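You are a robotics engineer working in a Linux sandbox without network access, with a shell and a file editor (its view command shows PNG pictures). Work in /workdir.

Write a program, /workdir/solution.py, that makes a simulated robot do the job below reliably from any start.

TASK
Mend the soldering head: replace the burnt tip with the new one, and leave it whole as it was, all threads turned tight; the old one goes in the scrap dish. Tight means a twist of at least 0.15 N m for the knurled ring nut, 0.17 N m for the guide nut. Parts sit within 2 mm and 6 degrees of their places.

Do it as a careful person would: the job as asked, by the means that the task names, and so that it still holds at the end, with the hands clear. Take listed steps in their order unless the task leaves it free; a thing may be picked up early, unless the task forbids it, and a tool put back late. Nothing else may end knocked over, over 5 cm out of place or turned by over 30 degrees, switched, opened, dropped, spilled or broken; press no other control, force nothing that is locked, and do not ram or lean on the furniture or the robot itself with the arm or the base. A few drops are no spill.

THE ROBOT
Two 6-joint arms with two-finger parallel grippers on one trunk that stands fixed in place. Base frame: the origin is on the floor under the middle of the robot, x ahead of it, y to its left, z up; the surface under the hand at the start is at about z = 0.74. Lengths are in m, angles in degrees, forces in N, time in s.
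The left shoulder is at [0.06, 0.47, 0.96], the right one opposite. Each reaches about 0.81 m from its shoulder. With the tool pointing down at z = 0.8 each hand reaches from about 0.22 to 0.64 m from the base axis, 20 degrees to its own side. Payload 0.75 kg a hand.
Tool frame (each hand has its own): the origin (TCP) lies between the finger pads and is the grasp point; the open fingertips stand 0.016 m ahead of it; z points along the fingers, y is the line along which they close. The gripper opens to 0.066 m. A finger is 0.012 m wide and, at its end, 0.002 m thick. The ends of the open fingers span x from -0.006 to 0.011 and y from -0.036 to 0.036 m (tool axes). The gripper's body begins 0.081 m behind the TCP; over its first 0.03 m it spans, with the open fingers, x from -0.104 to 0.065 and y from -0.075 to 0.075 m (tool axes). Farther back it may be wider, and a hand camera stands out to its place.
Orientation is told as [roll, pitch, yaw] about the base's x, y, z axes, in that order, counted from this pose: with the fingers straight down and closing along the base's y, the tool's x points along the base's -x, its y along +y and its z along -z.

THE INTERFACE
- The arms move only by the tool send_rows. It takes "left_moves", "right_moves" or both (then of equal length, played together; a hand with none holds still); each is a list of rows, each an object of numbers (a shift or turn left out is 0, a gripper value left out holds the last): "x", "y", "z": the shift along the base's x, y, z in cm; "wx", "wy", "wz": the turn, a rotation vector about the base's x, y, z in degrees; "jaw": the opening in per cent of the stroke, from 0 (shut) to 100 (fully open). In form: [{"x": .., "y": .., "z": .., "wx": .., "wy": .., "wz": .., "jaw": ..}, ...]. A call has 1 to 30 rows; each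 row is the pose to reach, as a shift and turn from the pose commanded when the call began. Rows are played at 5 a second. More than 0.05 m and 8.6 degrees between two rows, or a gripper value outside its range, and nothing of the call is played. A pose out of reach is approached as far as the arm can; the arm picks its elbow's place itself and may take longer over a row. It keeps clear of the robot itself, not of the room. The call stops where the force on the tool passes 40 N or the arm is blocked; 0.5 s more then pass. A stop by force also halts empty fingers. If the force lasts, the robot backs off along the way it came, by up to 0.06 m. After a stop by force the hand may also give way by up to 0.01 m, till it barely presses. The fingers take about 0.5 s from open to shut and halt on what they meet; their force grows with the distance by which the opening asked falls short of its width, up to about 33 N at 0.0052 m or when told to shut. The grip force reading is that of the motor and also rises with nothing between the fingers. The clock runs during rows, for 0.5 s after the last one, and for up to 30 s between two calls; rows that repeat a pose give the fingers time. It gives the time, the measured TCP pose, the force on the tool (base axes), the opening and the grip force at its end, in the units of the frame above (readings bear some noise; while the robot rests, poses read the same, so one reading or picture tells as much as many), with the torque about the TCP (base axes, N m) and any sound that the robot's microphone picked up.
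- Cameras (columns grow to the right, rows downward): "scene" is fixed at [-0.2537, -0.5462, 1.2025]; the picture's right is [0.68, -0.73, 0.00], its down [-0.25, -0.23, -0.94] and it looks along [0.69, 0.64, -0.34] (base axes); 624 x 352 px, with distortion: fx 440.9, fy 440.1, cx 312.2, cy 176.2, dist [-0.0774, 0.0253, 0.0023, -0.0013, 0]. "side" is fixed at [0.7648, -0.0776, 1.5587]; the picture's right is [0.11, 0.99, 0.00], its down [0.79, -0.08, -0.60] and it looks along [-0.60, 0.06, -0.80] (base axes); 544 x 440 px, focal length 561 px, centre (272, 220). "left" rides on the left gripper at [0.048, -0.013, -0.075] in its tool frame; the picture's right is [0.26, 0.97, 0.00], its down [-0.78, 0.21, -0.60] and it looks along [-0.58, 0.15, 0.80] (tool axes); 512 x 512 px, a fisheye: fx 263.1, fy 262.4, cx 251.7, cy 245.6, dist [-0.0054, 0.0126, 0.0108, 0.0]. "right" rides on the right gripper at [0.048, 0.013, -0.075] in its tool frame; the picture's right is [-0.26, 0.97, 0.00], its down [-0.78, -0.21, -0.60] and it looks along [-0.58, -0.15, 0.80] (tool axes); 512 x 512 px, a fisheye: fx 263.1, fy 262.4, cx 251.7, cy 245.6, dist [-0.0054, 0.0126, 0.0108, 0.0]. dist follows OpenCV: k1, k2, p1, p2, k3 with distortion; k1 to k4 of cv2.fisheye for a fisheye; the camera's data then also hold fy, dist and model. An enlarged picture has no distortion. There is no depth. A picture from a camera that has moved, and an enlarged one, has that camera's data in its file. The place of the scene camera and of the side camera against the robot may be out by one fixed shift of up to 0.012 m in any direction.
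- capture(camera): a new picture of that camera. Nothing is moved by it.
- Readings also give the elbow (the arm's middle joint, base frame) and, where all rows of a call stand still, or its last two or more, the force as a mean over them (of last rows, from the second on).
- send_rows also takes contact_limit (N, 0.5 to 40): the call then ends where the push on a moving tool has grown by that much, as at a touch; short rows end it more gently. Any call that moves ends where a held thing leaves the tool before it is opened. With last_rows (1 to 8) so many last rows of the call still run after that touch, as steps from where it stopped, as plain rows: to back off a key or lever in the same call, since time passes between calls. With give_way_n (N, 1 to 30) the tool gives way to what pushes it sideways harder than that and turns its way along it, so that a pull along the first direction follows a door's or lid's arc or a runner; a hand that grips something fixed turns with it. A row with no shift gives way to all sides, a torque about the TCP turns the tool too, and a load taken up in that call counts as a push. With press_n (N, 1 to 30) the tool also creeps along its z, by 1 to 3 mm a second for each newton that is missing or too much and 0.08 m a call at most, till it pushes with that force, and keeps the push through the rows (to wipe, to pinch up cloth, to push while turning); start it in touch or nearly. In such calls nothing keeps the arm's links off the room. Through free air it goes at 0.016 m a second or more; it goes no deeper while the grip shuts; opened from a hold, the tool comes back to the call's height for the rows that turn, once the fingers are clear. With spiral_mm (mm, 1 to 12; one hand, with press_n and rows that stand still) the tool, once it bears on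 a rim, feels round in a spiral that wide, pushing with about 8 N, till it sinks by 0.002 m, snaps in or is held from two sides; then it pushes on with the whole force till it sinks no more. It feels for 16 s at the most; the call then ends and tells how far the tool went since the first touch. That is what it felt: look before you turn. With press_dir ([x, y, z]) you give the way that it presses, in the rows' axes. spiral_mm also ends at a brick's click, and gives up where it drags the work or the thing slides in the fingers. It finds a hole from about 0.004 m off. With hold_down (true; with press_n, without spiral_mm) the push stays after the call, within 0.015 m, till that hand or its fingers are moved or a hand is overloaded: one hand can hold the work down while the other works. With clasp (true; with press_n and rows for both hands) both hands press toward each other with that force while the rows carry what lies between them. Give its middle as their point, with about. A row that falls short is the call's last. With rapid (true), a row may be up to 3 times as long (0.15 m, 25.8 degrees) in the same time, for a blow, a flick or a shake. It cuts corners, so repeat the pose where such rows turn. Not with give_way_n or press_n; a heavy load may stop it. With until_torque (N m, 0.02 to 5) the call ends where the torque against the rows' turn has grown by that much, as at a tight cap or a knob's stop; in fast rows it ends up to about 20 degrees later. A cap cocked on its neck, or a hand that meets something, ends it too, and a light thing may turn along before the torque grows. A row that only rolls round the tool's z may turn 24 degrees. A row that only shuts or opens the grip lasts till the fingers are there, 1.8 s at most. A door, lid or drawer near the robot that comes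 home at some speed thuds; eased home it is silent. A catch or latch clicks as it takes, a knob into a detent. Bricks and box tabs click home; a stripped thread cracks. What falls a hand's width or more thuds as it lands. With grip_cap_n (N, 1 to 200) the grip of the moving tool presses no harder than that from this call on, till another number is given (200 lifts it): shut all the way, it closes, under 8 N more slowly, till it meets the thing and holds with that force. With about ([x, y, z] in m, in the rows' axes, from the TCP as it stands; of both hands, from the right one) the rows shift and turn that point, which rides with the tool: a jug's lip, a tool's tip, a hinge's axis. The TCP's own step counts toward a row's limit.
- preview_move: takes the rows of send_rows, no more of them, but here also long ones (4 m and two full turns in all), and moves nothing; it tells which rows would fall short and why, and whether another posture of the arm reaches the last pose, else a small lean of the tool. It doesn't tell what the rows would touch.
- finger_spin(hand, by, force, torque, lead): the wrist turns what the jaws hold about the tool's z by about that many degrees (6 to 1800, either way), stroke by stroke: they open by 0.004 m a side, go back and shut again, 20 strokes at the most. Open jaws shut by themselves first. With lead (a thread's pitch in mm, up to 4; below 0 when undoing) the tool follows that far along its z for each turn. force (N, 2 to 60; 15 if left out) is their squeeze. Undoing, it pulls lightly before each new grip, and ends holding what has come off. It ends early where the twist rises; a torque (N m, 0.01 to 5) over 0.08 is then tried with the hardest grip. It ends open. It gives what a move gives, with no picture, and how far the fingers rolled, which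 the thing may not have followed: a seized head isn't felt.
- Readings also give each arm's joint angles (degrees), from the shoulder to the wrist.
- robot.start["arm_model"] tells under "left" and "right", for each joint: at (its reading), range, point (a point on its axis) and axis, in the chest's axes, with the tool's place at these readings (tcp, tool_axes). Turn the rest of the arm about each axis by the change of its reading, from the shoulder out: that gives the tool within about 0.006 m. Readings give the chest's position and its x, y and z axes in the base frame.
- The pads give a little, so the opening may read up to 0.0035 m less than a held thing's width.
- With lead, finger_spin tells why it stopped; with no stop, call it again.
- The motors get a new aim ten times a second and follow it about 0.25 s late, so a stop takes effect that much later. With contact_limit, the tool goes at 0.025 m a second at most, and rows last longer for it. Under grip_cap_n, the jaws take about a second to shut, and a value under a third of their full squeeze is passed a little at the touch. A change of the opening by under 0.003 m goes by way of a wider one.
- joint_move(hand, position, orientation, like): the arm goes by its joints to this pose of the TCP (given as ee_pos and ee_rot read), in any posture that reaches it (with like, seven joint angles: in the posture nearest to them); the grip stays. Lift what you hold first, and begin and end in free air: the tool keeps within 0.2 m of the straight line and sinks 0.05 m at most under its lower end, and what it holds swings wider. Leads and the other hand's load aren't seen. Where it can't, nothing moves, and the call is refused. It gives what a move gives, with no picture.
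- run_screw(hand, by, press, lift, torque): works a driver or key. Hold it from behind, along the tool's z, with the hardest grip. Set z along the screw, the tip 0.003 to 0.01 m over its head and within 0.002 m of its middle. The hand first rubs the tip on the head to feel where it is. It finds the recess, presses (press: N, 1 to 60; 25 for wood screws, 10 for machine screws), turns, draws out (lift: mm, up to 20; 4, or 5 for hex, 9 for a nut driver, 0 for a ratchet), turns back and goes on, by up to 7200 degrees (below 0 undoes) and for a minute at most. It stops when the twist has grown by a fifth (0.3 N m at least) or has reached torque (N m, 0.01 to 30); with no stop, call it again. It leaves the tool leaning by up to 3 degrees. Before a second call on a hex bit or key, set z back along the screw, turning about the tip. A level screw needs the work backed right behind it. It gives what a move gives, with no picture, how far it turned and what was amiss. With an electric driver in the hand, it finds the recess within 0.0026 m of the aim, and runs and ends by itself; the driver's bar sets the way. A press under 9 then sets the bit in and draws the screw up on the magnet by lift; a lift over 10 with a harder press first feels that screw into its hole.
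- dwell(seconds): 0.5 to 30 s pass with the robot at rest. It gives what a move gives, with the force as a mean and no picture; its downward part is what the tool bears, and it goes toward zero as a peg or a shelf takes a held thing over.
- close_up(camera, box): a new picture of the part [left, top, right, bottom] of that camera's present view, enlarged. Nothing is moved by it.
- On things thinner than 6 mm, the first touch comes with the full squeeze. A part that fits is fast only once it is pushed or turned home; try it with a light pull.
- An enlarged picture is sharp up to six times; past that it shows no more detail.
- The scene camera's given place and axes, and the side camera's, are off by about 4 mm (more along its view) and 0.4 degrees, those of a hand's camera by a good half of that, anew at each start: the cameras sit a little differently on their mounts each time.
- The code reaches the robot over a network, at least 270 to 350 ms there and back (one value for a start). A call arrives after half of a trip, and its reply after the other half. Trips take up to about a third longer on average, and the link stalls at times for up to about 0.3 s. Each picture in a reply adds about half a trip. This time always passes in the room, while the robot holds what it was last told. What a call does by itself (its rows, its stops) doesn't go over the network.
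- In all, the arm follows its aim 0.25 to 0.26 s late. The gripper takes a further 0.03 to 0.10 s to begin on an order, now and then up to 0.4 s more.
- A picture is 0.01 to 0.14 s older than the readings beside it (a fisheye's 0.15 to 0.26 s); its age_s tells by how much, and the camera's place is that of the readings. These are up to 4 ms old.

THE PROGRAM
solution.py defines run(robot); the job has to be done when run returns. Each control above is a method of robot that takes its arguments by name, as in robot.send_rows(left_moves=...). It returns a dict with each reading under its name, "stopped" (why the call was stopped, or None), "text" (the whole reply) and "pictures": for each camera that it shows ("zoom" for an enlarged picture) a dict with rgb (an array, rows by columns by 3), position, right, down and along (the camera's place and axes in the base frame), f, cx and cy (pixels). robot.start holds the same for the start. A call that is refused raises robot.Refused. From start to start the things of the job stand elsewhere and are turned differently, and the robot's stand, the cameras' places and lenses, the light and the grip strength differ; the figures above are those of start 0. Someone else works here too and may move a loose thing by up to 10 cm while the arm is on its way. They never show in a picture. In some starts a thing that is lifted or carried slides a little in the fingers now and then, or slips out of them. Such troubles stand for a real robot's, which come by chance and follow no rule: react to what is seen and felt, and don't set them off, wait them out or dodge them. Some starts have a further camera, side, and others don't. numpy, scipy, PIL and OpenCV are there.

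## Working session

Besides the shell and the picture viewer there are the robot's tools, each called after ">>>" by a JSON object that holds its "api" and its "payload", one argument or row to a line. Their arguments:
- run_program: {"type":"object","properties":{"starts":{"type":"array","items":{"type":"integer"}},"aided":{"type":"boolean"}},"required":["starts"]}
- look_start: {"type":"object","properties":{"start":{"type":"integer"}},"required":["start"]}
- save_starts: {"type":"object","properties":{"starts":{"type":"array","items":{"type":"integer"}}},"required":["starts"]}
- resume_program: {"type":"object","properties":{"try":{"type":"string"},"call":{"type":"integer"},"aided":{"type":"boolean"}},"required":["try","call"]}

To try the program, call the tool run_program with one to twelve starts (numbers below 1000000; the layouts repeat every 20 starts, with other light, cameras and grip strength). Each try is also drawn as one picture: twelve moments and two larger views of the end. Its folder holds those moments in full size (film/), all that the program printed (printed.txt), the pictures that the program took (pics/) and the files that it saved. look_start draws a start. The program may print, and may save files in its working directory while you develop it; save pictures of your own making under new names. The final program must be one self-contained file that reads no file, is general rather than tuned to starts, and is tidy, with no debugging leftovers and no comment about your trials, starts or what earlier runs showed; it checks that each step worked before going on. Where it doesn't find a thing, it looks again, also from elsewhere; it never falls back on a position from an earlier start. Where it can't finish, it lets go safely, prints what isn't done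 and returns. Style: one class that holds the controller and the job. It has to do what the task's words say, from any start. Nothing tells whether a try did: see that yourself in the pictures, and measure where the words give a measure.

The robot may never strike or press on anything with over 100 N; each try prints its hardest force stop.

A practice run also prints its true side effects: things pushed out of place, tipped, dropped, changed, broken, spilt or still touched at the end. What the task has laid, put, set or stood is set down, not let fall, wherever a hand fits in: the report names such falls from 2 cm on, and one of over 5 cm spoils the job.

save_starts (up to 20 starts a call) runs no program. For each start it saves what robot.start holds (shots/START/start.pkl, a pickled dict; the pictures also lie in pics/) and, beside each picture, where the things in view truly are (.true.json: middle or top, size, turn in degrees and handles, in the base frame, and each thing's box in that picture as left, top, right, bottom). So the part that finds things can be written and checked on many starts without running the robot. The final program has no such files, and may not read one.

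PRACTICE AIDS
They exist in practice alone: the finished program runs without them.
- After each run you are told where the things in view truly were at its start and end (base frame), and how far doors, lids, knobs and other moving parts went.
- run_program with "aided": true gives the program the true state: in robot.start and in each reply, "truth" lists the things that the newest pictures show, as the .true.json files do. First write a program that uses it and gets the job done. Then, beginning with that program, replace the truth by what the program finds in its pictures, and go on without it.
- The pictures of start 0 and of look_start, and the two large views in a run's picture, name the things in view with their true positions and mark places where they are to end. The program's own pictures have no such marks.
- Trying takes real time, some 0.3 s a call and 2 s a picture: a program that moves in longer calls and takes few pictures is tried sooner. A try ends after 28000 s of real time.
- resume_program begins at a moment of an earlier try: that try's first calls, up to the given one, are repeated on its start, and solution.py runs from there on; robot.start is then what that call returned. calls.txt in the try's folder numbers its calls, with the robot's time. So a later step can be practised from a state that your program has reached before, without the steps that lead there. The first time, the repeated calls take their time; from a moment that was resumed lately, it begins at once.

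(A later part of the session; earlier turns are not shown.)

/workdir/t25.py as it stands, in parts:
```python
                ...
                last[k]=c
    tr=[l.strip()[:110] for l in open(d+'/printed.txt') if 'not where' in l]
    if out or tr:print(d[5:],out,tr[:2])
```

```bash
cd /workdir && sed -n 1320,1720p solution.py
```

```text
        self.settle(arm, self.leant(arm, raised(goal(), hover - 3)), 1.5, height=5)
        self.glide(arm, goal(), 40, opening)
        self.settle(arm, goal(), 0.6)

    # ------------------------------------------------------------ carrying

    def lose(self, arm):
        part, arm.load = arm.load, None
        self.attach(part, self.board)
        raise Trouble(f"the {part.name} left the fingers", part)

    def comes_away(self, arm):
        """Lifts the load a little; one that holds fast is lowered again."""
        start = self.where(arm)
        self.glide(arm, raised(start, 22), 35)
        free = arm.force[2] > -6.3
        if not free:
            self.glide(arm, start, 30, free=False)
        return free

    def take(self, part, arm, grip):
        """Grips a part and draws it off its seat; a nut that still holds is unscrewed further."""
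        width, opening = self.gaps_for(part, grip)
        self.reach_round(arm, part, lambda: self.off_floor(self.where(part) @ grip, width))
        self.set_gap(arm, 0, part.squeeze)
        if abs(arm.gap - width) > 2:
            self.set_gap(arm, opening)
            raise Trouble(f"the fingers did not close on the {part.name}", part)
        seat, place = part.parent, part.place
        self.attach(part, arm)
        self.loosen(part, (0.4, 0.4, 0.4, 1, 1.5, 1), self.where(arm) @ pose(8 * EZ))
        arm.load, start = part, self.where(arm)
        part.as_taken, part.needs_regrip = part.place, False
        if self.ring_nut.parent is part:
            self.assume(self.ring_nut, part, inverse(part.home) @ self.ring_nut.home, (0.2, 0.2, 0.2, 1.5, 1.5, 0))
        if not self.comes_away(arm):
            self.let_go(arm, seat)
            self.expect(part, seat, place, (0.5, 0.5, 0.5, 1, 1, 0))
            for nut in self.with_rider(part):
                if nut.thread and seat is self.stand:
                    self.unscrew(nut)
            raise Trouble(f"the {part.name} was stuck")
        if part.ledges[0] > 14:
            self.glide(arm, raised(start, part.ledges[0] + 8), 60)

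    def let_go(self, arm, support):
        part, arm.load = arm.load, None
        opening = self.gaps_for(part, inverse(part.place))[1]
        self.attach(part, support)
        self.set_gap(arm, opening)

    def turned(self, part, before):
        """Whether a held part now sits askew to an earlier pose in the fingers."""
        return np.linalg.norm(swing(before[:3, 2], part.place[:3, 2])) > 8

    def see_load(self, arm, whole):
        """Sees how the load has slid or turned in the fingers; false if it ought to show and is not made out."""
        part, before, doubt = arm.load, arm.load.place, self.doubt.copy()
        place = inverse(arm.camera.place) @ part.place
        if len(outline(whole, place, part.solids, self.in_the_way(whole, part)).points) < 26:
            return True
        for spread, proof in zip(PLAY_IN_FINGERS, (CERTAIN, PLAIN, 0)):
            self.loosen(part, spread, self.where(arm) @ pose(8 * EZ))
            if self.inspect(whole, part, proof):
                part.needs_regrip = self.turned(part, part.as_taken)
                if self.turned(part, before):
                    raise Trouble(f"the {part.name} has turned in the fingers")
                return True
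        self.doubt, part.needs_regrip = doubt, True
        return False

    def look_at(self, arm, site):
        """Looks at the kit and the load, and makes sure of the dish if that is the site."""
        view = self.look(arm)
        if not self.see_load(arm, view) and site.frame is self.stand:
            raise Trouble(f"the {arm.load.name} is not seen in the fingers")
        if site.frame is self.dish:
            self.loosen(self.dish, (2, 2, 0.5, 1, 1, 2))
            outlined = self.observe(view, self.dish)
            if len(self.not_red_in_dish(view)) > (0.2 if outlined else 0.065) * len(DISH_MOUTH):
                raise Trouble("the scrap dish is not where it was", self.dish)

    def line_up(self, arm, goal, site):
        """Holds the load at `goal()`, by pictures of both the load and the site."""
        part = arm.load
        for _ in range(3):
            self.look_at(arm, site)
            far = self.miss(arm, goal(), part.place[:3, 3])
            self.settle(arm, goal(), site.across, part.place[:3, 3])
            if np.linalg.norm(far[:2]) < 5 and np.linalg.norm(far[3:]) < 3:
                return

    def slide_on(self, arm, goal, site):
        """Lowers the load past its ledges; tells whether it got down.

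        Where it catches, it is slid back over the middle, then pressed, and then feels round in a spiral.
        Pressing may shift the stand, so that is looked at again.
        """
        foot = arm.load.place[:3, 3]
        height = lambda: -self.miss(arm, goal(0), foot)[2]
        for ledge in site.ledges:
            if height() > ledge - 2.5:
                self.glide(arm, goal(max(ledge - 7, -1.5)), 25, free=False)
            if height() > ledge - 2.5:
                centred = self.joints_for(arm, goal(height()), arm.joints)
                self.send(arm, [] if centred is None else [arm.aim + centred - arm.joints])
            for seeking, drag in (({}, 0.5), ({"spiral_mm": 3}, 4.0)):
                if height() > ledge - 2.5:
                    self.send(arm, [arm.aim] * 3, press_n=4, press_dir=[0, 0, -1], **seeking)
                    self.regain_aim(arm)
                    self.loosen(self.stand, (drag, drag, 0, 0, 0, drag / 2))
                    self.look(arm)
            if height() > ledge - 2.5 or np.linalg.norm(self.miss(arm, goal(0), foot)[:2]) > 5:
                return False
        for depth in (1.5, 2.5):
            if height() > 0.8:
                self.glide(arm, goal(-depth), 35, free=False)
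        return height() < site.play

    def put(self, arm, site, spot):
        """Sets the load down at a spot of a site."""
        part = arm.load
        goal = lambda lift: raised(self.where(site.frame) @ spot, lift) @ inverse(part.place)
        self.travel(arm, goal(site.entry + 10))
        self.look_at(arm, site)
        self.glide(arm, goal(site.entry + 10), 130)
        self.line_up(arm, lambda: goal(site.entry + 4), site)
        if not self.slide_on(arm, goal, site) and self.comes_away(arm):
            self.glide(arm, raised(self.where(arm), 13), 40)
            raise Trouble(f"the {part.name} does not go on")
        self.let_go(arm, self.stand if site.frame is self.stand else self.board)
        self.glide(arm, raised(self.where(arm), 35), 60)

    def see_resting(self, arm, part):
        """Makes sure that a part which was set down on a floor has come to rest there."""
        foot, floor = part.place[:3, 3], self.floor_under(apply(part.place, part.middle))
        if tilt_of(part.place) < 15:
            place = resting(foot, floor, heading_of(part.place), UPRIGHT)
            self.expect(part, self.board, place, (1.5, 1.5, 0.5, 0.5, 0.5, 1.5 if part.headings else 0))
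        else:
            place = resting(foot, floor, bearing(part.place[:3, 2]), part.falls[0])
            self.expect(part, self.board, place, (4, 4, 1, 1.5, 1.5, 8))
        whole = self.look(arm)
        for each in self.with_rider(part)[::-1]:
            if not self.inspect(whole, each):
                raise Trouble(f"the {each.name} is not seen where it was set down", each)

    def carry(self, part, wanted):
        """Brings a part to the first site that it can reach, if need be by stopovers; tells the arm."""
        for _ in range(4):
            sites = itertools.chain(wanted, self.stopovers(part, wanted))
            if part.parent not in self.arms:
                takes = self.takes(part, self.where(part))
                take = takes and next(filter(None, (self.best_take(part, takes, site) for site in sites)), None)
                if not take:
                    raise Trouble(f"no arm can take the {part.name}")
                self.spin(part, take.start)
                self.take(part, take.arm, take.grip)
            arm = part.parent
            for index, site in enumerate(itertools.chain(wanted, self.stopovers(part, wanted))):
                spots = [self.where(site.frame) @ place for place in site.places]
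                spot = self.easiest(arm, part, inverse(part.place), spots, site.entry + 4)[1]
                if spot is not None:
                    break
            else:
                raise Trouble(f"the {part.name} cannot be put down as it is held")
            self.put(arm, site, inverse(self.where(site.frame)) @ spot)
            if site.frame is not self.stand:
                self.see_resting(arm, part)
            if index < len(wanted):
                return arm
        raise Trouble(f"no grip on the {part.name} serves")

    def stands_aside(self, part):
        return part.parent is self.board and tilt_of(part.place) < 10 and self.room_aside(part, part.place) > 12

    def shelve(self, part):
        """Stands a part on the board, out of the way."""
        if not self.stands_aside(part):
            self.carry(part, self.shelves(part))

    def bare_tip(self):
        """Takes the sleeve off; should the tip come along inside, it is bared where the two were set down."""
        self.shelve(self.sleeve)
        tip, arm = self.old_tip, next(arm for arm in self.arms if not arm.parked)
        parent, place = tip.parent, tip.place
        self.assume(tip, self.board, self.sleeve.place, (0.4, 0.4, 1, 1, 1, 0))
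        if self.inspect(self.look(arm), tip, PLAIN):
            raise Trouble("the burnt tip came along in the sleeve")
        self.assume(tip, parent, place, (0.2, 0.2, 0.1, 0, 0, 0) if parent is self.stand else (2, 2, 0.3, 0.5, 0.5, 0))

    def in_dish(self, part):
        middle = apply(inverse(self.where(self.dish)) @ self.where(part), part.middle)
        return part.parent is self.board and (np.abs(middle) < (47, 32, 25)).all()

    def scrap(self, part):
        """Lays a tip in the dish, leaning far over with its foot on the floor."""
        self.shelve(self.sleeve)
        sites = []
        for tilt, askew in ((60, 45), (45, 60), (45, 90), (30, 90)):
            lying = pose((-22, 0, 2 + 6.1 * math.sin(math.radians(tilt))), tilt * EY)
            places = [pose(turn=turn * EZ) @ lying @ pose(turn=side * EZ) for side in (0, 180) for end in (0, 180)
                      for turn in range(end - askew, end + askew + 1, 15)]
            sites.append(Record(frame=self.dish, places=places, ledges=(), across=3.0, entry=16, play=9))
        if not self.in_dish(part):
            self.carry(part, sites)
        if not self.in_dish(part):
            raise Trouble(f"the {part.name} is not in the dish")

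    def seated(self, part):
        return part.parent is self.stand and self.risen(part) < part.thread + 2.5 and tilt_of(part.place) < 9

    def fit(self, part):
        """Puts a part on the head; a nut is left at the start of its thread."""
        place = raised(part.home, part.thread)
        if part.parent in self.arms and part.needs_regrip:
            self.shelve(part)
        if not self.seated(part):
            site = Record(frame=self.stand, places=[place] if part.headings else spun(place), ledges=part.ledges,
                          across=1.0 if part is self.sleeve else 0.45, entry=part.ledges[0], play=2.5)
            arm = self.carry(part, [site])
            self.expect(part, self.stand, place, (0.3, 0.3, 2.0, 0.7, 0.7, 0.5 if part.headings else 0))
            self.loosen(self.stand, (0.5, 0.5, 0, 0, 0, 0.3))
            if not (self.inspect(self.look(arm), part) and self.seated(part)):
                raise Trouble(f"the {part.name} does not sit on the head", part)
        self.expect(part, self.stand, place, (0.2, 0.2, 0.3, 0.3, 0.3, 0))
        if self.ring_nut.parent is part:
            self.attach(self.ring_nut, self.stand)

    # ------------------------------------------------------------ threads

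    def risen(self, part):
        """Height of a part on the head over its seat."""
        return part.place[2, 3] - part.home[2, 3]

    def spin_nut(self, arm, nut, way, strokes):
        """Strokes that each grip, roll, let go and roll back; the nut is expected to follow its thread."""
        start, end = arm.aim, arm.aim + way * nut.stroke * arm.undoing
        together = 30 // (4 + 2 * math.ceil(nut.stroke / 23.5))
        for done in range(0, strokes, together):
            count = min(together, strokes - done)
            stop = self.send(arm, [start, end, end, end, start, start] * count, ([0] * 3 + [nut.opening] * 3) * count)
            if stop:
                raise Trouble(f"turning the {nut.name} was {stop}")

    def follow_nut(self, arm, nut, stance, turn):
        """After a turn (degrees, undoing): sees how high the nut is, and centres the hand on it again."""
        height = np.clip(self.risen(nut) + turn / 360 * nut.pitch, 0, nut.thread)
        nut.place = raised(nut.place, height - self.risen(nut))
        self.loosen(nut, (0.05, 0.05, 0.1 + abs(turn) / 720, 0, 0, 0))
        self.loosen(self.stand, (1, 1, 0, 0, 0, 0.7))
        if not self.inspect(self.look(arm), nut) and height > nut.thread - 1.5:
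            raise Trouble(f"the {nut.name} is not on its thread", nut)
        self.settle(arm, self.where(self.stand) @ stance, 0.7, height=1.8)

    def unscrew(self, nut):
        """Turns a nut till it rests loose on the start of its thread, at the last with a look after each stroke."""
        if nut.parent is self.sleeve:
            self.attach(nut, self.stand)
        if not self.seated(nut):
            return
        arm, stance = self.plan_turning(nut, 1)
        self.reach_round(arm, nut, lambda: self.where(self.stand) @ stance)
        start = arm.aim
        self.send(arm, [start + angle * arm.undoing for angle in (0, 2, 6, 12, 20, 30, 40, 40, 40, 0, 0)],
                  [0] * 8 + [nut.opening] * 3)
        turned, strokes = 40, math.ceil(400 / nut.stroke)
        needed = 360 * max(nut.thread - self.risen(nut), 0) / nut.pitch + 150
        while turned < needed or self.risen(nut) < nut.thread - 1:
            if turned > needed + 1800:
                raise Trouble(f"the {nut.name} does not come off")
            count = min(max(int((needed - 170 - turned) / nut.stroke), 1), strokes)
            self.spin_nut(arm, nut, 1, count)
            self.follow_nut(arm, nut, stance, count * nut.stroke)
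            turned += count * nut.stroke
        self.assume(nut, self.stand, raised(nut.home, nut.thread), (0.2, 0.2, 0.3, 0, 0, 0))
        if nut is self.ring_nut:
            self.attach(nut, self.sleeve)

    def twist(self, arm):
        """Torque that resists tightening."""
        return -arm.torque @ self.where(arm)[:3, 2]

    def feel_stroke(self, arm, nut):
        """One tightening stroke that stops at a rise of the twist; tells whether there was one."""
        start = arm.aim
        self.set_gap(arm, 0)
        angles = np.linspace(0, nut.stroke, nut.stroke // 12 + 1)[1:]
        stop = self.send(arm, [start - angle * arm.undoing for angle in angles], until_torque=SNUG)
        felt, back = stop is not None or self.twist(arm) > SNUG + 0.04, arm.aim + (start - arm.aim) * ROLL
        self.send(arm, [arm.aim, back, back], [nut.opening] * 3)
        self.regain_aim(arm)
        return felt

    def draw_tight(self, arm, nut):
        """Small steps till the nut is solid or the fingers slip on it; tells whether it has borne enough twist."""
        start, twists = arm.aim, np.zeros(1)
        self.set_gap(arm, 0)
        while len(twists) < 17 and twists[-1] < SOLID and (twists > TIGHT).sum() < 4:
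            self.send(arm, [arm.aim - 4 * arm.undoing] * 2)
            twists = np.r_[twists, self.twist(arm)]
        self.send(arm, [arm.aim, start, start], [nut.opening] * 3)
        tight = twists[-1] >= SOLID or (twists > TIGHT).sum() > 1
        if tight:
            print(f"The {nut.name} is drawn tight with {twists.max():.2f} N m.")
        return tight

    def screw_tight(self, nut):
        """Runs a nut down its thread and draws it tight."""
        if not self.seated(nut):
            self.fit(nut)
        arm, stance = self.plan_turning(nut, -1)
        self.reach_round(arm, nut, lambda: self.where(self.stand) @ stance)
        free_run = 360 * (min(self.risen(nut), nut.thread) / nut.pitch - 0.8)
        turned, strokes = 0, math.ceil(400 / nut.stroke)
        while turned < 4300:
            count = min(strokes, int((free_run - turned) / nut.stroke))
            felt = False
            if turned and count > 0:
                self.spin_nut(arm, nut, -1, count)
            else:
                count = 0
                while not felt and count < (strokes if turned else 1):
                    felt, count = self.feel_stroke(arm, nut), count + 1
            turned += count * nut.stroke
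            if turned > nut.stroke or felt:
                self.follow_nut(arm, nut, stance, -count * nut.stroke)
            if felt and self.risen(nut) < 1.5 and self.draw_tight(arm, nut):
                self.assume(nut, self.stand, nut.home, (0.2, 0.2, 0.1, 0, 0, 0))
                self.loosen(self.stand, (1, 1, 0, 0, 0, 1))
                return
        raise Trouble(f"the {nut.name} does not get tight")

    # ------------------------------------------------------------ the job

    def steps(self):
        return [
            ("find the kit", self.survey),
            ("unscrew the guide nut", lambda: self.unscrew(self.guide_nut)),
            ("take off the guide nut", lambda: self.shelve(self.guide_nut)),
            ("take off the wire guide", lambda: self.shelve(self.guide)),
            ("unscrew the ring nut", lambda: self.unscrew(self.ring_nut)),
            ("take off the sleeve and the ring nut", self.bare_tip),
            ("scrap the burnt tip", lambda: self.scrap(self.old_tip)),
            ("fit the new tip", lambda: self.fit(self.new_tip)),
            ("fit the sleeve and the ring nut", lambda: self.fit(self.sleeve)),
            ("tighten the ring nut", lambda: self.screw_tight(self.ring_nut)),
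            ("fit the wire guide", lambda: self.fit(self.guide)),
            ("fit the guide nut", lambda: self.fit(self.guide_nut)),
            ("tighten the guide nut", lambda: self.screw_tight(self.guide_nut)),
        ]

    def attempt(self, name, step):
        """Tries a step several times, first finding again whatever went missing."""
        missing, searches = None, 0
        for _ in range(9):
            try:
                if missing:
                    searches += 1
                    self.find_again(missing)
                missing, searches = None, 0
                step()
                return True
            except (Trouble, self.robot.Refused, np.linalg.LinAlgError) as trouble:
                print(f"{name}: {trouble}")
                missing = getattr(trouble, "missing", None) or missing
                if searches > 2:
                    break
        return False

    def withdraw(self):
        """Sets down whatever is still held, and takes both hands away from the work."""
        for arm in self.arms:
            if arm.load and not self.attempt(f"set down the {arm.load.name}", lambda part=arm.load: self.shelve(part)):
                self.attempt("lower the hand", lambda: self.lower_load(arm))
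        for arm in self.arms:
            self.attempt("take the hand away", lambda: self.park(arm))

    def lower_load(self, arm):
        """Lets go of a load as soon as it touches whatever is under it."""
        if arm.load:
            self.regain_aim(arm)
            rows = [{"z": -1.0 * step} for step in range(1, 26)]
            self.sense(self.robot.send_rows(**{f"{arm.name}_moves": rows}, contact_limit=8))
            arm.aim, arm.aim_known = arm.joints, False
            self.let_go(arm, self.board)

    def run(self):
        undone = []
        for name, step in self.steps():
            tip_astray = undone == ["scrap the burnt tip"] and self.old_tip.parent is self.board
            if (undone and not tip_astray) or not self.attempt(name, step):
                undone.append(name)
        self.withdraw()
        print("Not done: " + "; ".join(undone) if undone else "The head is whole again with its new tip.")


def run(robot):
    SolderingHeadRepair(robot).run()
```

```bash
cd /workdir; ls runs/048_start3011 runs/048_start3011/film; ls runs/048_start3011/pics | wc -l
```

```text
runs/048_start3011:
calls.txt
film
film.png
pics
printed.txt
solution.py

runs/048_start3011/film:
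00_0s.png
01_44s.png
02_79s.png
03_131s.png
04_167s.png
05_236s.png
06_297s.png
07_414s.png
08_517s.png
09_723s.png
10_849s.png
11_987s.png
314
```

>>> {"api": "run_program", "payload": {
  "starts": [3012,3013,3014,3015,3016,3017,3018,3019,4100,4202,4306,4411]
}}

```text
start 3012: the program ran to its end; ended at 987 s after 488 calls; force stops 0; side effects: none; picture: runs/049_start3012/film.png
truly, at the start (base frame, m): new tip middle [0.45, -0.09, 0.778], turned -90.0 degrees; tip sleeve middle [0.4, 0.09, 0.852], turned -90.0 degrees; wire guide middle [0.4, 0.048, 0.878], turned -90.0 degrees; knurled ring nut middle [0.4, 0.09, 0.833], turned -90.0 degrees; guide nut middle [0.4, 0.02, 0.865], turned -90.0 degrees; burnt tip middle [0.4, 0.09, 0.862], turned -90.0 degrees; scrap dish top [0.355, -0.095, 0.752], turned -90.0 degrees; scrap dish middle [0.355, -0.095, 0.758], turned -90.0 degrees; service stand middle [0.4, 0.09, 0.809], turned -90.0 degrees; brown kit board middle [0.4, 0.07, 0.751], turned -90.0 degrees; soldering head leaflet middle [0.705, 0.022, 0.873], turned -99.0 degrees
truly, at the end (base frame, m): new tip middle [0.398, 0.087, 0.862], turned -78.0 degrees; tip sleeve middle [0.398, 0.087, 0.852], turned -84.0 degrees; wire guide middle [0.398, 0.044, 0.878], turned -90.0 degrees; knurled ring nut middle [0.398, 0.087, 0.833], turned 94.0 degrees; guide nut middle [0.398, 0.017, 0.865], turned 35.0 degrees; burnt tip middle [0.352, -0.094, 0.757], turned 51.0 degrees; scrap dish top [0.355, -0.095, 0.752], turned -90.0 degrees; service stand middle [0.398, 0.087, 0.809], turned -90.0 degrees; scrap dish middle [0.355, -0.095, 0.758], turned -90.0 degrees
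The ring nut is drawn tight with 0.44 N m.
The guide nut is drawn tight with 0.40 N m.
The head is whole again with its new tip.

start 3013: the program ran to its end; ended at 1017 s after 502 calls; force stops 0; side effects: none; picture: runs/049_start3013/film.png
truly, at the start (base frame, m): new tip middle [0.45, -0.09, 0.778], turned -90.0 degrees; tip sleeve middle [0.4, 0.09, 0.852], turned -90.0 degrees; wire guide middle [0.4, 0.048, 0.878], turned -90.0 degrees; knurled ring nut middle [0.4, 0.09, 0.833], turned -90.0 degrees; guide nut middle [0.4, 0.02, 0.865], turned -90.0 degrees; burnt tip middle [0.4, 0.09, 0.862], turned -90.0 degrees; scrap dish top [0.365, -0.113, 0.752], turned -164.0 degrees; service stand middle [0.4, 0.09, 0.809], turned -90.0 degrees; scrap dish middle [0.365, -0.113, 0.758], turned -164.0 degrees; brown kit board middle [0.4, 0.07, 0.751], turned -90.0 degrees; soldering head leaflet middle [0.689, 0.072, 0.873], turned -89.0 degrees
truly, at the end (base frame, m): new tip middle [0.395, 0.089, 0.862], turned -56.0 degrees; tip sleeve middle [0.395, 0.089, 0.852], turned 9.0 degrees; wire guide middle [0.393, 0.046, 0.878], turned -91.0 degrees; knurled ring nut middle [0.395, 0.089, 0.833], turned 101.0 degrees; guide nut middle [0.393, 0.019, 0.865], turned 16.0 degrees; burnt tip middle [0.371, -0.113, 0.757], turned -88.0 degrees; scrap dish top [0.365, -0.113, 0.752], turned -164.0 degrees; scrap dish middle [0.365, -0.113, 0.758], turned -164.0 degrees; service stand middle [0.395, 0.089, 0.809], turned -92.0 degrees
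The ring nut is drawn tight with 0.45 N m.
The guide nut is drawn tight with 0.39 N m.
The head is whole again with its new tip.

start 3014: the program ran to its end; ended at 908 s after 435 calls; force stops 0; side effects: none; picture: runs/049_start3014/film.png
truly, at the start (base frame, m): new tip middle [0.45, 0.01, 0.778], turned -90.0 degrees; tip sleeve middle [0.4, 0.19, 0.852], turned -90.0 degrees; wire guide middle [0.4, 0.148, 0.878], turned -90.0 degrees; knurled ring nut middle [0.4, 0.19, 0.833], turned -90.0 degrees; guide nut middle [0.4, 0.12, 0.865], turned -90.0 degrees; burnt tip middle [0.4, 0.19, 0.862], turned -90.0 degrees; scrap dish top [0.355, 0.005, 0.752], turned -90.0 degrees; scrap dish middle [0.355, 0.005, 0.758], turned -90.0 degrees; service stand middle [0.4, 0.19, 0.809], turned -90.0 degrees; brown kit board middle [0.4, 0.17, 0.751], turned -90.0 degrees; soldering head leaflet middle [0.654, 0.208, 0.873], turned -97.0 degrees
truly, at the end (base frame, m): new tip middle [0.397, 0.187, 0.862], turned -87.0 degrees; tip sleeve middle [0.397, 0.187, 0.852], turned -87.0 degrees; wire guide middle [0.398, 0.145, 0.878], turned -90.0 degrees; knurled ring nut middle [0.397, 0.188, 0.833], turned 68.0 degrees; guide nut middle [0.397, 0.118, 0.865], turned 31.0 degrees; burnt tip middle [0.352, 0.006, 0.757], turned -146.0 degrees; scrap dish top [0.355, 0.005, 0.752], turned -90.0 degrees; service stand middle [0.397, 0.188, 0.809], turned -90.0 degrees; soldering head leaflet middle [0.654, 0.208, 0.873], turned -97.0 degrees; brown kit board middle [0.4, 0.17, 0.751], turned -90.0 degrees
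The ring nut is drawn tight with 0.41 N m.
The guide nut is drawn tight with 0.38 N m.
The head is whole again with its new tip.

start 3015: the program ran to its end; ended at 936 s after 451 calls; force stops 0; side effects: none; picture: runs/049_start3015/film.png
truly, at the start (base frame, m): new tip middle [0.45, 0.01, 0.778], turned -90.0 degrees; tip sleeve middle [0.4, 0.19, 0.852], turned -90.0 degrees; wire guide middle [0.4, 0.148, 0.878], turned -90.0 degrees; knurled ring nut middle [0.4, 0.19, 0.833], turned -90.0 degrees; guide nut middle [0.4, 0.12, 0.865], turned -90.0 degrees; burnt tip middle [0.4, 0.19, 0.862], turned -90.0 degrees; scrap dish top [0.367, 0.006, 0.752], turned 28.0 degrees; scrap dish middle [0.367, 0.006, 0.758], turned 28.0 degrees; service stand middle [0.4, 0.19, 0.809], turned -90.0 degrees; brown kit board middle [0.4, 0.17, 0.751], turned -90.0 degrees; soldering head leaflet middle [0.689, 0.165, 0.873], turned -94.0 degrees
truly, at the end (base frame, m): new tip middle [0.396, 0.189, 0.862], turned -89.0 degrees; tip sleeve middle [0.396, 0.189, 0.852], turned -89.0 degrees; wire guide middle [0.395, 0.146, 0.878], turned -92.0 degrees; knurled ring nut middle [0.396, 0.189, 0.833], turned 115.0 degrees; guide nut middle [0.394, 0.119, 0.865], turned 17.0 degrees; burnt tip middle [0.358, 0.006, 0.757], turned -114.0 degrees; scrap dish top [0.367, 0.007, 0.752], turned 28.0 degrees; service stand middle [0.396, 0.189, 0.809], turned -92.0 degrees; brown kit board middle [0.4, 0.171, 0.751], turned -90.0 degrees; soldering head leaflet middle [0.689, 0.165, 0.873], turned -94.0 degrees
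take off the wire guide: the wire guide left the fingers
The ring nut is drawn tight with 0.43 N m.
fit the guide nut: the guide nut is not where it was
The guide nut is drawn tight with 0.46 N m.
The head is whole again with its new tip.

start 3016: the program ran to its end; ended at 909 s after 421 calls; force stops 0; side effects: none; picture: runs/049_start3016/film.png
truly, at the start (base frame, m): new tip middle [0.4, -0.09, 0.778], turned -90.0 degrees; tip sleeve middle [0.35, 0.09, 0.852], turned -90.0 degrees; wire guide middle [0.35, 0.048, 0.878], turned -90.0 degrees; knurled ring nut middle [0.35, 0.09, 0.833], turned -90.0 degrees; guide nut middle [0.35, 0.02, 0.865], turned -90.0 degrees; burnt tip middle [0.35, 0.09, 0.862], turned -90.0 degrees; scrap dish top [0.305, -0.095, 0.752], turned -90.0 degrees; scrap dish middle [0.305, -0.095, 0.758], turned -90.0 degrees; service stand middle [0.35, 0.09, 0.809], turned -90.0 degrees; brown kit board middle [0.35, 0.07, 0.751], turned -90.0 degrees; soldering head leaflet middle [0.604, -0.021, 0.873], turned -98.0 degrees
truly, at the end (base frame, m): new tip middle [0.348, 0.089, 0.862], turned -74.0 degrees; tip sleeve middle [0.348, 0.089, 0.852], turned -91.0 degrees; wire guide middle [0.349, 0.046, 0.878], turned -89.0 degrees; knurled ring nut middle [0.348, 0.089, 0.833], turned 108.0 degrees; guide nut middle [0.349, 0.019, 0.865], turned 23.0 degrees; burnt tip middle [0.313, -0.095, 0.757], turned -121.0 degrees; scrap dish top [0.305, -0.095, 0.752], turned -90.0 degrees; service stand middle [0.348, 0.089, 0.809], turned -89.0 degrees; scrap dish middle [0.305, -0.095, 0.758], turned -90.0 degrees
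scrap the burnt tip: the burnt tip is not seen where it was set down
The ring nut is drawn tight with 0.41 N m.
The guide nut is drawn tight with 0.43 N m.
The head is whole again with its new tip.

start 3017: the program ran to its end; ended at 912 s after 428 calls; force stops 0; side effects: none; picture: runs/049_start3017/film.png
truly, at the start (base frame, m): new tip middle [0.45, -0.09, 0.778], turned -90.0 degrees; tip sleeve middle [0.4, 0.09, 0.852], turned -90.0 degrees; wire guide middle [0.4, 0.048, 0.878], turned -90.0 degrees; knurled ring nut middle [0.4, 0.09, 0.833], turned -90.0 degrees; guide nut middle [0.4, 0.02, 0.865], turned -90.0 degrees; burnt tip middle [0.4, 0.09, 0.862], turned -90.0 degrees; scrap dish top [0.402, -0.17, 0.752], turned 36.0 degrees; service stand middle [0.4, 0.09, 0.809], turned -90.0 degrees; scrap dish middle [0.402, -0.17, 0.758], turned 36.0 degrees; brown kit board middle [0.4, 0.07, 0.751], turned -90.0 degrees; soldering head leaflet middle [0.67, 0.073, 0.873], turned -86.0 degrees
truly, at the end (base frame, m): new tip middle [0.393, 0.091, 0.862], turned -76.0 degrees; tip sleeve middle [0.393, 0.09, 0.852], turned -85.0 degrees; wire guide middle [0.391, 0.048, 0.878], turned -92.0 degrees; knurled ring nut middle [0.392, 0.09, 0.833], turned 91.0 degrees; guide nut middle [0.39, 0.021, 0.865], turned 42.0 degrees; burnt tip middle [0.407, -0.168, 0.757], turned -6.0 degrees; scrap dish top [0.402, -0.17, 0.752], turned 36.0 degrees; scrap dish middle [0.402, -0.17, 0.758], turned 36.0 degrees; service stand middle [0.392, 0.09, 0.809], turned -92.0 degrees; brown kit board middle [0.4, 0.07, 0.751], turned -90.0 degrees
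The ring nut is drawn tight with 0.48 N m.
The guide nut is drawn tight with 0.43 N m.
The head is whole again with its new tip.

start 3018: the program ran to its end; ended at 917 s after 439 calls; force stops 0; side effects: none; picture: runs/049_start3018/film.png
truly, at the start (base frame, m): new tip middle [0.4, -0.04, 0.778], turned -90.0 degrees; tip sleeve middle [0.35, 0.14, 0.852], turned -90.0 degrees; wire guide middle [0.35, 0.098, 0.878], turned -90.0 degrees; knurled ring nut middle [0.35, 0.14, 0.833], turned -90.0 degrees; guide nut middle [0.35, 0.07, 0.865], turned -90.0 degrees; burnt tip middle [0.35, 0.14, 0.862], turned -90.0 degrees; scrap dish top [0.368, -0.134, 0.752], turned 68.0 degrees; service stand middle [0.35, 0.14, 0.809], turned -90.0 degrees; scrap dish middle [0.368, -0.134, 0.758], turned 68.0 degrees; brown kit board middle [0.35, 0.12, 0.751], turned -90.0 degrees; soldering head leaflet middle [0.646, 0.043, 0.873], turned -107.0 degrees
truly, at the end (base frame, m): new tip middle [0.343, 0.139, 0.862], turned -77.0 degrees; tip sleeve middle [0.343, 0.139, 0.852], turned -87.0 degrees; wire guide middle [0.34, 0.096, 0.878], turned -92.0 degrees; knurled ring nut middle [0.343, 0.139, 0.833], turned 127.0 degrees; guide nut middle [0.339, 0.069, 0.865], turned -29.0 degrees; burnt tip middle [0.367, -0.129, 0.757], turned -161.0 degrees; scrap dish top [0.368, -0.134, 0.752], turned 68.0 degrees; service stand middle [0.343, 0.139, 0.809], turned -93.0 degrees; scrap dish middle [0.368, -0.134, 0.758], turned 68.0 degrees; brown kit board middle [0.35, 0.12, 0.751], turned -90.0 degrees
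The ring nut is drawn tight with 0.41 N m.
The guide nut is drawn tight with 0.44 N m.
The head is whole again with its new tip.

start 3019: the program ran to its end; ended at 873 s after 423 calls; force stops 0; side effects: none; picture: runs/049_start3019/film.png
truly, at the start (base frame, m): new tip middle [0.45, 0.01, 0.778], turned -90.0 degrees; tip sleeve middle [0.4, 0.19, 0.852], turned -90.0 degrees; wire guide middle [0.4, 0.148, 0.878], turned -90.0 degrees; knurled ring nut middle [0.4, 0.19, 0.833], turned -90.0 degrees; guide nut middle [0.4, 0.12, 0.865], turned -90.0 degrees; burnt tip middle [0.4, 0.19, 0.862], turned -90.0 degrees; scrap dish top [0.355, 0.005, 0.752], turned -90.0 degrees; service stand middle [0.4, 0.19, 0.809], turned -90.0 degrees; scrap dish middle [0.355, 0.005, 0.758], turned -90.0 degrees; brown kit board middle [0.4, 0.17, 0.751], turned -90.0 degrees; soldering head leaflet middle [0.706, 0.136, 0.873], turned -105.0 degrees
truly, at the end (base frame, m): new tip middle [0.398, 0.188, 0.862], turned -90.0 degrees; tip sleeve middle [0.397, 0.188, 0.852], turned -88.0 degrees; wire guide middle [0.396, 0.146, 0.878], turned -90.0 degrees; knurled ring nut middle [0.397, 0.188, 0.833], turned 119.0 degrees; guide nut middle [0.396, 0.118, 0.865], turned 21.0 degrees; burnt tip middle [0.351, 0.005, 0.757], turned -141.0 degrees; scrap dish top [0.355, 0.005, 0.752], turned -90.0 degrees; service stand middle [0.397, 0.188, 0.809], turned -91.0 degrees; brown kit board middle [0.4, 0.17, 0.751], turned -90.0 degrees
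The ring nut is drawn tight with 0.48 N m.
The guide nut is drawn tight with 0.38 N m.
The head is whole again with its new tip.

start 4100: the program ran to its end; ended at 1066 s after 510 calls; force stops 0; side effects: none; picture: runs/049_start4100/film.png
truly, at the start (base frame, m): new tip middle [0.4, -0.14, 0.778], turned -90.0 degrees; tip sleeve middle [0.35, 0.04, 0.852], turned -90.0 degrees; wire guide middle [0.35, -0.002, 0.878], turned -90.0 degrees; knurled ring nut middle [0.35, 0.04, 0.833], turned -90.0 degrees; guide nut middle [0.35, -0.03, 0.865], turned -90.0 degrees; burnt tip middle [0.35, 0.04, 0.862], turned -90.0 degrees; scrap dish top [0.375, -0.234, 0.752], turned 52.0 degrees; service stand middle [0.35, 0.04, 0.809], turned -90.0 degrees; scrap dish middle [0.375, -0.234, 0.758], turned 52.0 degrees; brown kit board middle [0.35, 0.02, 0.751], turned -90.0 degrees; soldering head leaflet middle [0.589, 0.003, 0.873], turned -92.0 degrees
truly, at the end (base frame, m): new tip middle [0.353, 0.035, 0.862], turned -73.0 degrees; tip sleeve middle [0.354, 0.035, 0.852], turned -108.0 degrees; wire guide middle [0.353, -0.007, 0.878], turned -89.0 degrees; knurled ring nut middle [0.353, 0.035, 0.833], turned 108.0 degrees; guide nut middle [0.353, -0.035, 0.865], turned 18.0 degrees; burnt tip middle [0.379, -0.228, 0.757], turned -20.0 degrees; scrap dish top [0.375, -0.234, 0.752], turned 52.0 degrees; scrap dish middle [0.375, -0.234, 0.758], turned 52.0 degrees
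take off the sleeve and the ring nut: the burnt tip came along in the sleeve
scrap the burnt tip: the burnt tip is not seen where it was set down
The ring nut is drawn tight with 0.47 N m.
The guide nut is drawn tight with 0.46 N m.
The head is whole again with its new tip.

start 4202: the program ran to its end; ended at 926 s after 441 calls; force stops 0; side effects: none; picture: runs/049_start4202/film.png
truly, at the start (base frame, m): new tip middle [0.4, -0.09, 0.778], turned -90.0 degrees; tip sleeve middle [0.35, 0.09, 0.852], turned -90.0 degrees; wire guide middle [0.35, 0.048, 0.878], turned -90.0 degrees; knurled ring nut middle [0.35, 0.09, 0.833], turned -90.0 degrees; guide nut middle [0.35, 0.02, 0.865], turned -90.0 degrees; burnt tip middle [0.35, 0.09, 0.862], turned -90.0 degrees; scrap dish top [0.33, -0.123, 0.752], turned 86.0 degrees; scrap dish middle [0.33, -0.123, 0.758], turned 86.0 degrees; service stand middle [0.35, 0.09, 0.809], turned -90.0 degrees; brown kit board middle [0.35, 0.07, 0.751], turned -90.0 degrees; soldering head leaflet middle [0.613, -0.011, 0.873], turned -93.0 degrees
truly, at the end (base frame, m): new tip middle [0.342, 0.087, 0.862], turned -64.0 degrees; tip sleeve middle [0.342, 0.087, 0.852], turned -91.0 degrees; wire guide middle [0.339, 0.044, 0.878], turned -95.0 degrees; knurled ring nut middle [0.342, 0.087, 0.833], turned 104.0 degrees; guide nut middle [0.336, 0.017, 0.865], turned 47.0 degrees; burnt tip middle [0.325, -0.116, 0.757], turned 48.0 degrees; scrap dish top [0.33, -0.123, 0.752], turned 87.0 degrees; scrap dish middle [0.33, -0.123, 0.758], turned 87.0 degrees; service stand middle [0.342, 0.087, 0.809], turned -95.0 degrees
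The ring nut is drawn tight with 0.55 N m.
The guide nut is drawn tight with 0.41 N m.
The head is whole again with its new tip.

start 4306: the program ran to its end; ended at 885 s after 433 calls; force stops 0; side effects: none; picture: runs/049_start4306/film.png
truly, at the start (base frame, m): new tip middle [0.45, 0.01, 0.778], turned -90.0 degrees; tip sleeve middle [0.4, 0.19, 0.852], turned -90.0 degrees; wire guide middle [0.4, 0.148, 0.878], turned -90.0 degrees; knurled ring nut middle [0.4, 0.19, 0.833], turned -90.0 degrees; guide nut middle [0.4, 0.12, 0.865], turned -90.0 degrees; burnt tip middle [0.4, 0.19, 0.862], turned -90.0 degrees; scrap dish top [0.355, 0.005, 0.752], turned -90.0 degrees; scrap dish middle [0.355, 0.005, 0.758], turned -90.0 degrees; service stand middle [0.4, 0.19, 0.809], turned -90.0 degrees; brown kit board middle [0.4, 0.17, 0.751], turned -90.0 degrees; soldering head leaflet middle [0.667, 0.091, 0.873], turned -85.0 degrees
truly, at the end (base frame, m): new tip middle [0.396, 0.186, 0.862], turned -87.0 degrees; tip sleeve middle [0.396, 0.186, 0.852], turned -87.0 degrees; wire guide middle [0.395, 0.144, 0.878], turned -91.0 degrees; knurled ring nut middle [0.396, 0.187, 0.833], turned 121.0 degrees; guide nut middle [0.395, 0.117, 0.865], turned 22.0 degrees; burnt tip middle [0.349, 0.008, 0.757], turned -147.0 degrees; scrap dish top [0.355, 0.005, 0.752], turned -90.0 degrees; service stand middle [0.396, 0.187, 0.809], turned -91.0 degrees; brown kit board middle [0.4, 0.17, 0.751], turned -90.0 degrees
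The ring nut is drawn tight with 0.44 N m.
The guide nut is drawn tight with 0.44 N m.
The head is whole again with its new tip.

start 4411: the program ran to its end; ended at 1003 s after 477 calls; force stops 0; side effects: none; picture: runs/049_start4411/film.png
truly, at the start (base frame, m): new tip middle [0.5, -0.09, 0.778], turned -90.0 degrees; tip sleeve middle [0.45, 0.09, 0.852], turned -90.0 degrees; wire guide middle [0.45, 0.048, 0.878], turned -90.0 degrees; knurled ring nut middle [0.45, 0.09, 0.833], turned -90.0 degrees; guide nut middle [0.45, 0.02, 0.865], turned -90.0 degrees; burnt tip middle [0.45, 0.09, 0.862], turned -90.0 degrees; scrap dish top [0.405, -0.095, 0.752], turned -90.0 degrees; service stand middle [0.45, 0.09, 0.809], turned -90.0 degrees; scrap dish middle [0.405, -0.095, 0.758], turned -90.0 degrees; brown kit board middle [0.45, 0.07, 0.751], turned -90.0 degrees; soldering head leaflet middle [0.704, 0.074, 0.873], turned -83.0 degrees
truly, at the end (base frame, m): new tip middle [0.44, 0.085, 0.862], turned -81.0 degrees; tip sleeve middle [0.44, 0.085, 0.852], turned -90.0 degrees; wire guide middle [0.436, 0.042, 0.878], turned -97.0 degrees; knurled ring nut middle [0.44, 0.085, 0.833], turned 121.0 degrees; guide nut middle [0.433, 0.015, 0.865], turned 103.0 degrees; burnt tip middle [0.399, -0.09, 0.757], turned 53.0 degrees; scrap dish top [0.405, -0.095, 0.752], turned -90.0 degrees; service stand middle [0.44, 0.085, 0.809], turned -96.0 degrees; scrap dish middle [0.405, -0.095, 0.758], turned -90.0 degrees
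The ring nut is drawn tight with 0.44 N m.
The guide nut is drawn tight with 0.44 N m.
The head is whole again with its new tip.
```

```bash
cd /workdir && cmp solution.py runs/049_start4411/solution.py && echo same && python - <<'E'
import glob, cv2, numpy as np
tiles=[]
for d in sorted(glob.glob('runs/049_start*')):
    p=sorted(glob.glob(d+'/pics/*.png'))
    hand=[x for x in p if 'zoom' not in x][-1]
    im=cv2.resize(cv2.imread(hand)[40:400,76:436],(400,400),interpolation=cv2.INTER_CUBIC)
    cv2.putText(im,d[-4:],(8,24),0,0.7,(0,255,255),2)
    tiles.append(im)
cv2.imwrite('v/end049.png',np.vstack([np.hstack(tiles[i:i+4]) for i in range(0,12,4)]))
E
grep -h "drawn tight" runs/04[89]_*/printed.txt | awk '{print $2,$8}' | sort | awk '{if(!($1 in lo))lo[$1]=$2; hi[$1]=$2} END{for(k in lo)print k,lo[k],hi[k]}'; grep -H ":" runs/04[89]_*/printed.txt | sed 's/runs\///; s/\/printed.txt//'
```

```text
same
guide 0.36 0.48
ring 0.35 0.57
048_start3000:take off the sleeve and the ring nut: the burnt tip came along in the sleeve
048_start3000:scrap the burnt tip: the burnt tip is not seen where it was set down
048_start3000:fit the new tip: the new tip does not go on
048_start3001:scrap the burnt tip: the burnt tip is not seen where it was set down
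048_start3002:take off the sleeve and the ring nut: the burnt tip came along in the sleeve
048_start3002:scrap the burnt tip: the burnt tip is not where it was
048_start3002:fit the guide nut: the guide nut is not where it was
048_start3009:scrap the burnt tip: the burnt tip is not seen where it was set down
048_start3011:scrap the burnt tip: the burnt tip is not seen where it was set down
048_start3011:fit the wire guide: the wire guide has turned in the fingers
048_start3011:fit the wire guide: the wire guide left the fingers
049_start3015:take off the wire guide: the wire guide left the fingers
049_start3015:fit the guide nut: the guide nut is not where it was
049_start3016:scrap the burnt tip: the burnt tip is not seen where it was set down
049_start4100:take off the sleeve and the ring nut: the burnt tip came along in the sleeve
049_start4100:scrap the burnt tip: the burnt tip is not seen where it was set down
```

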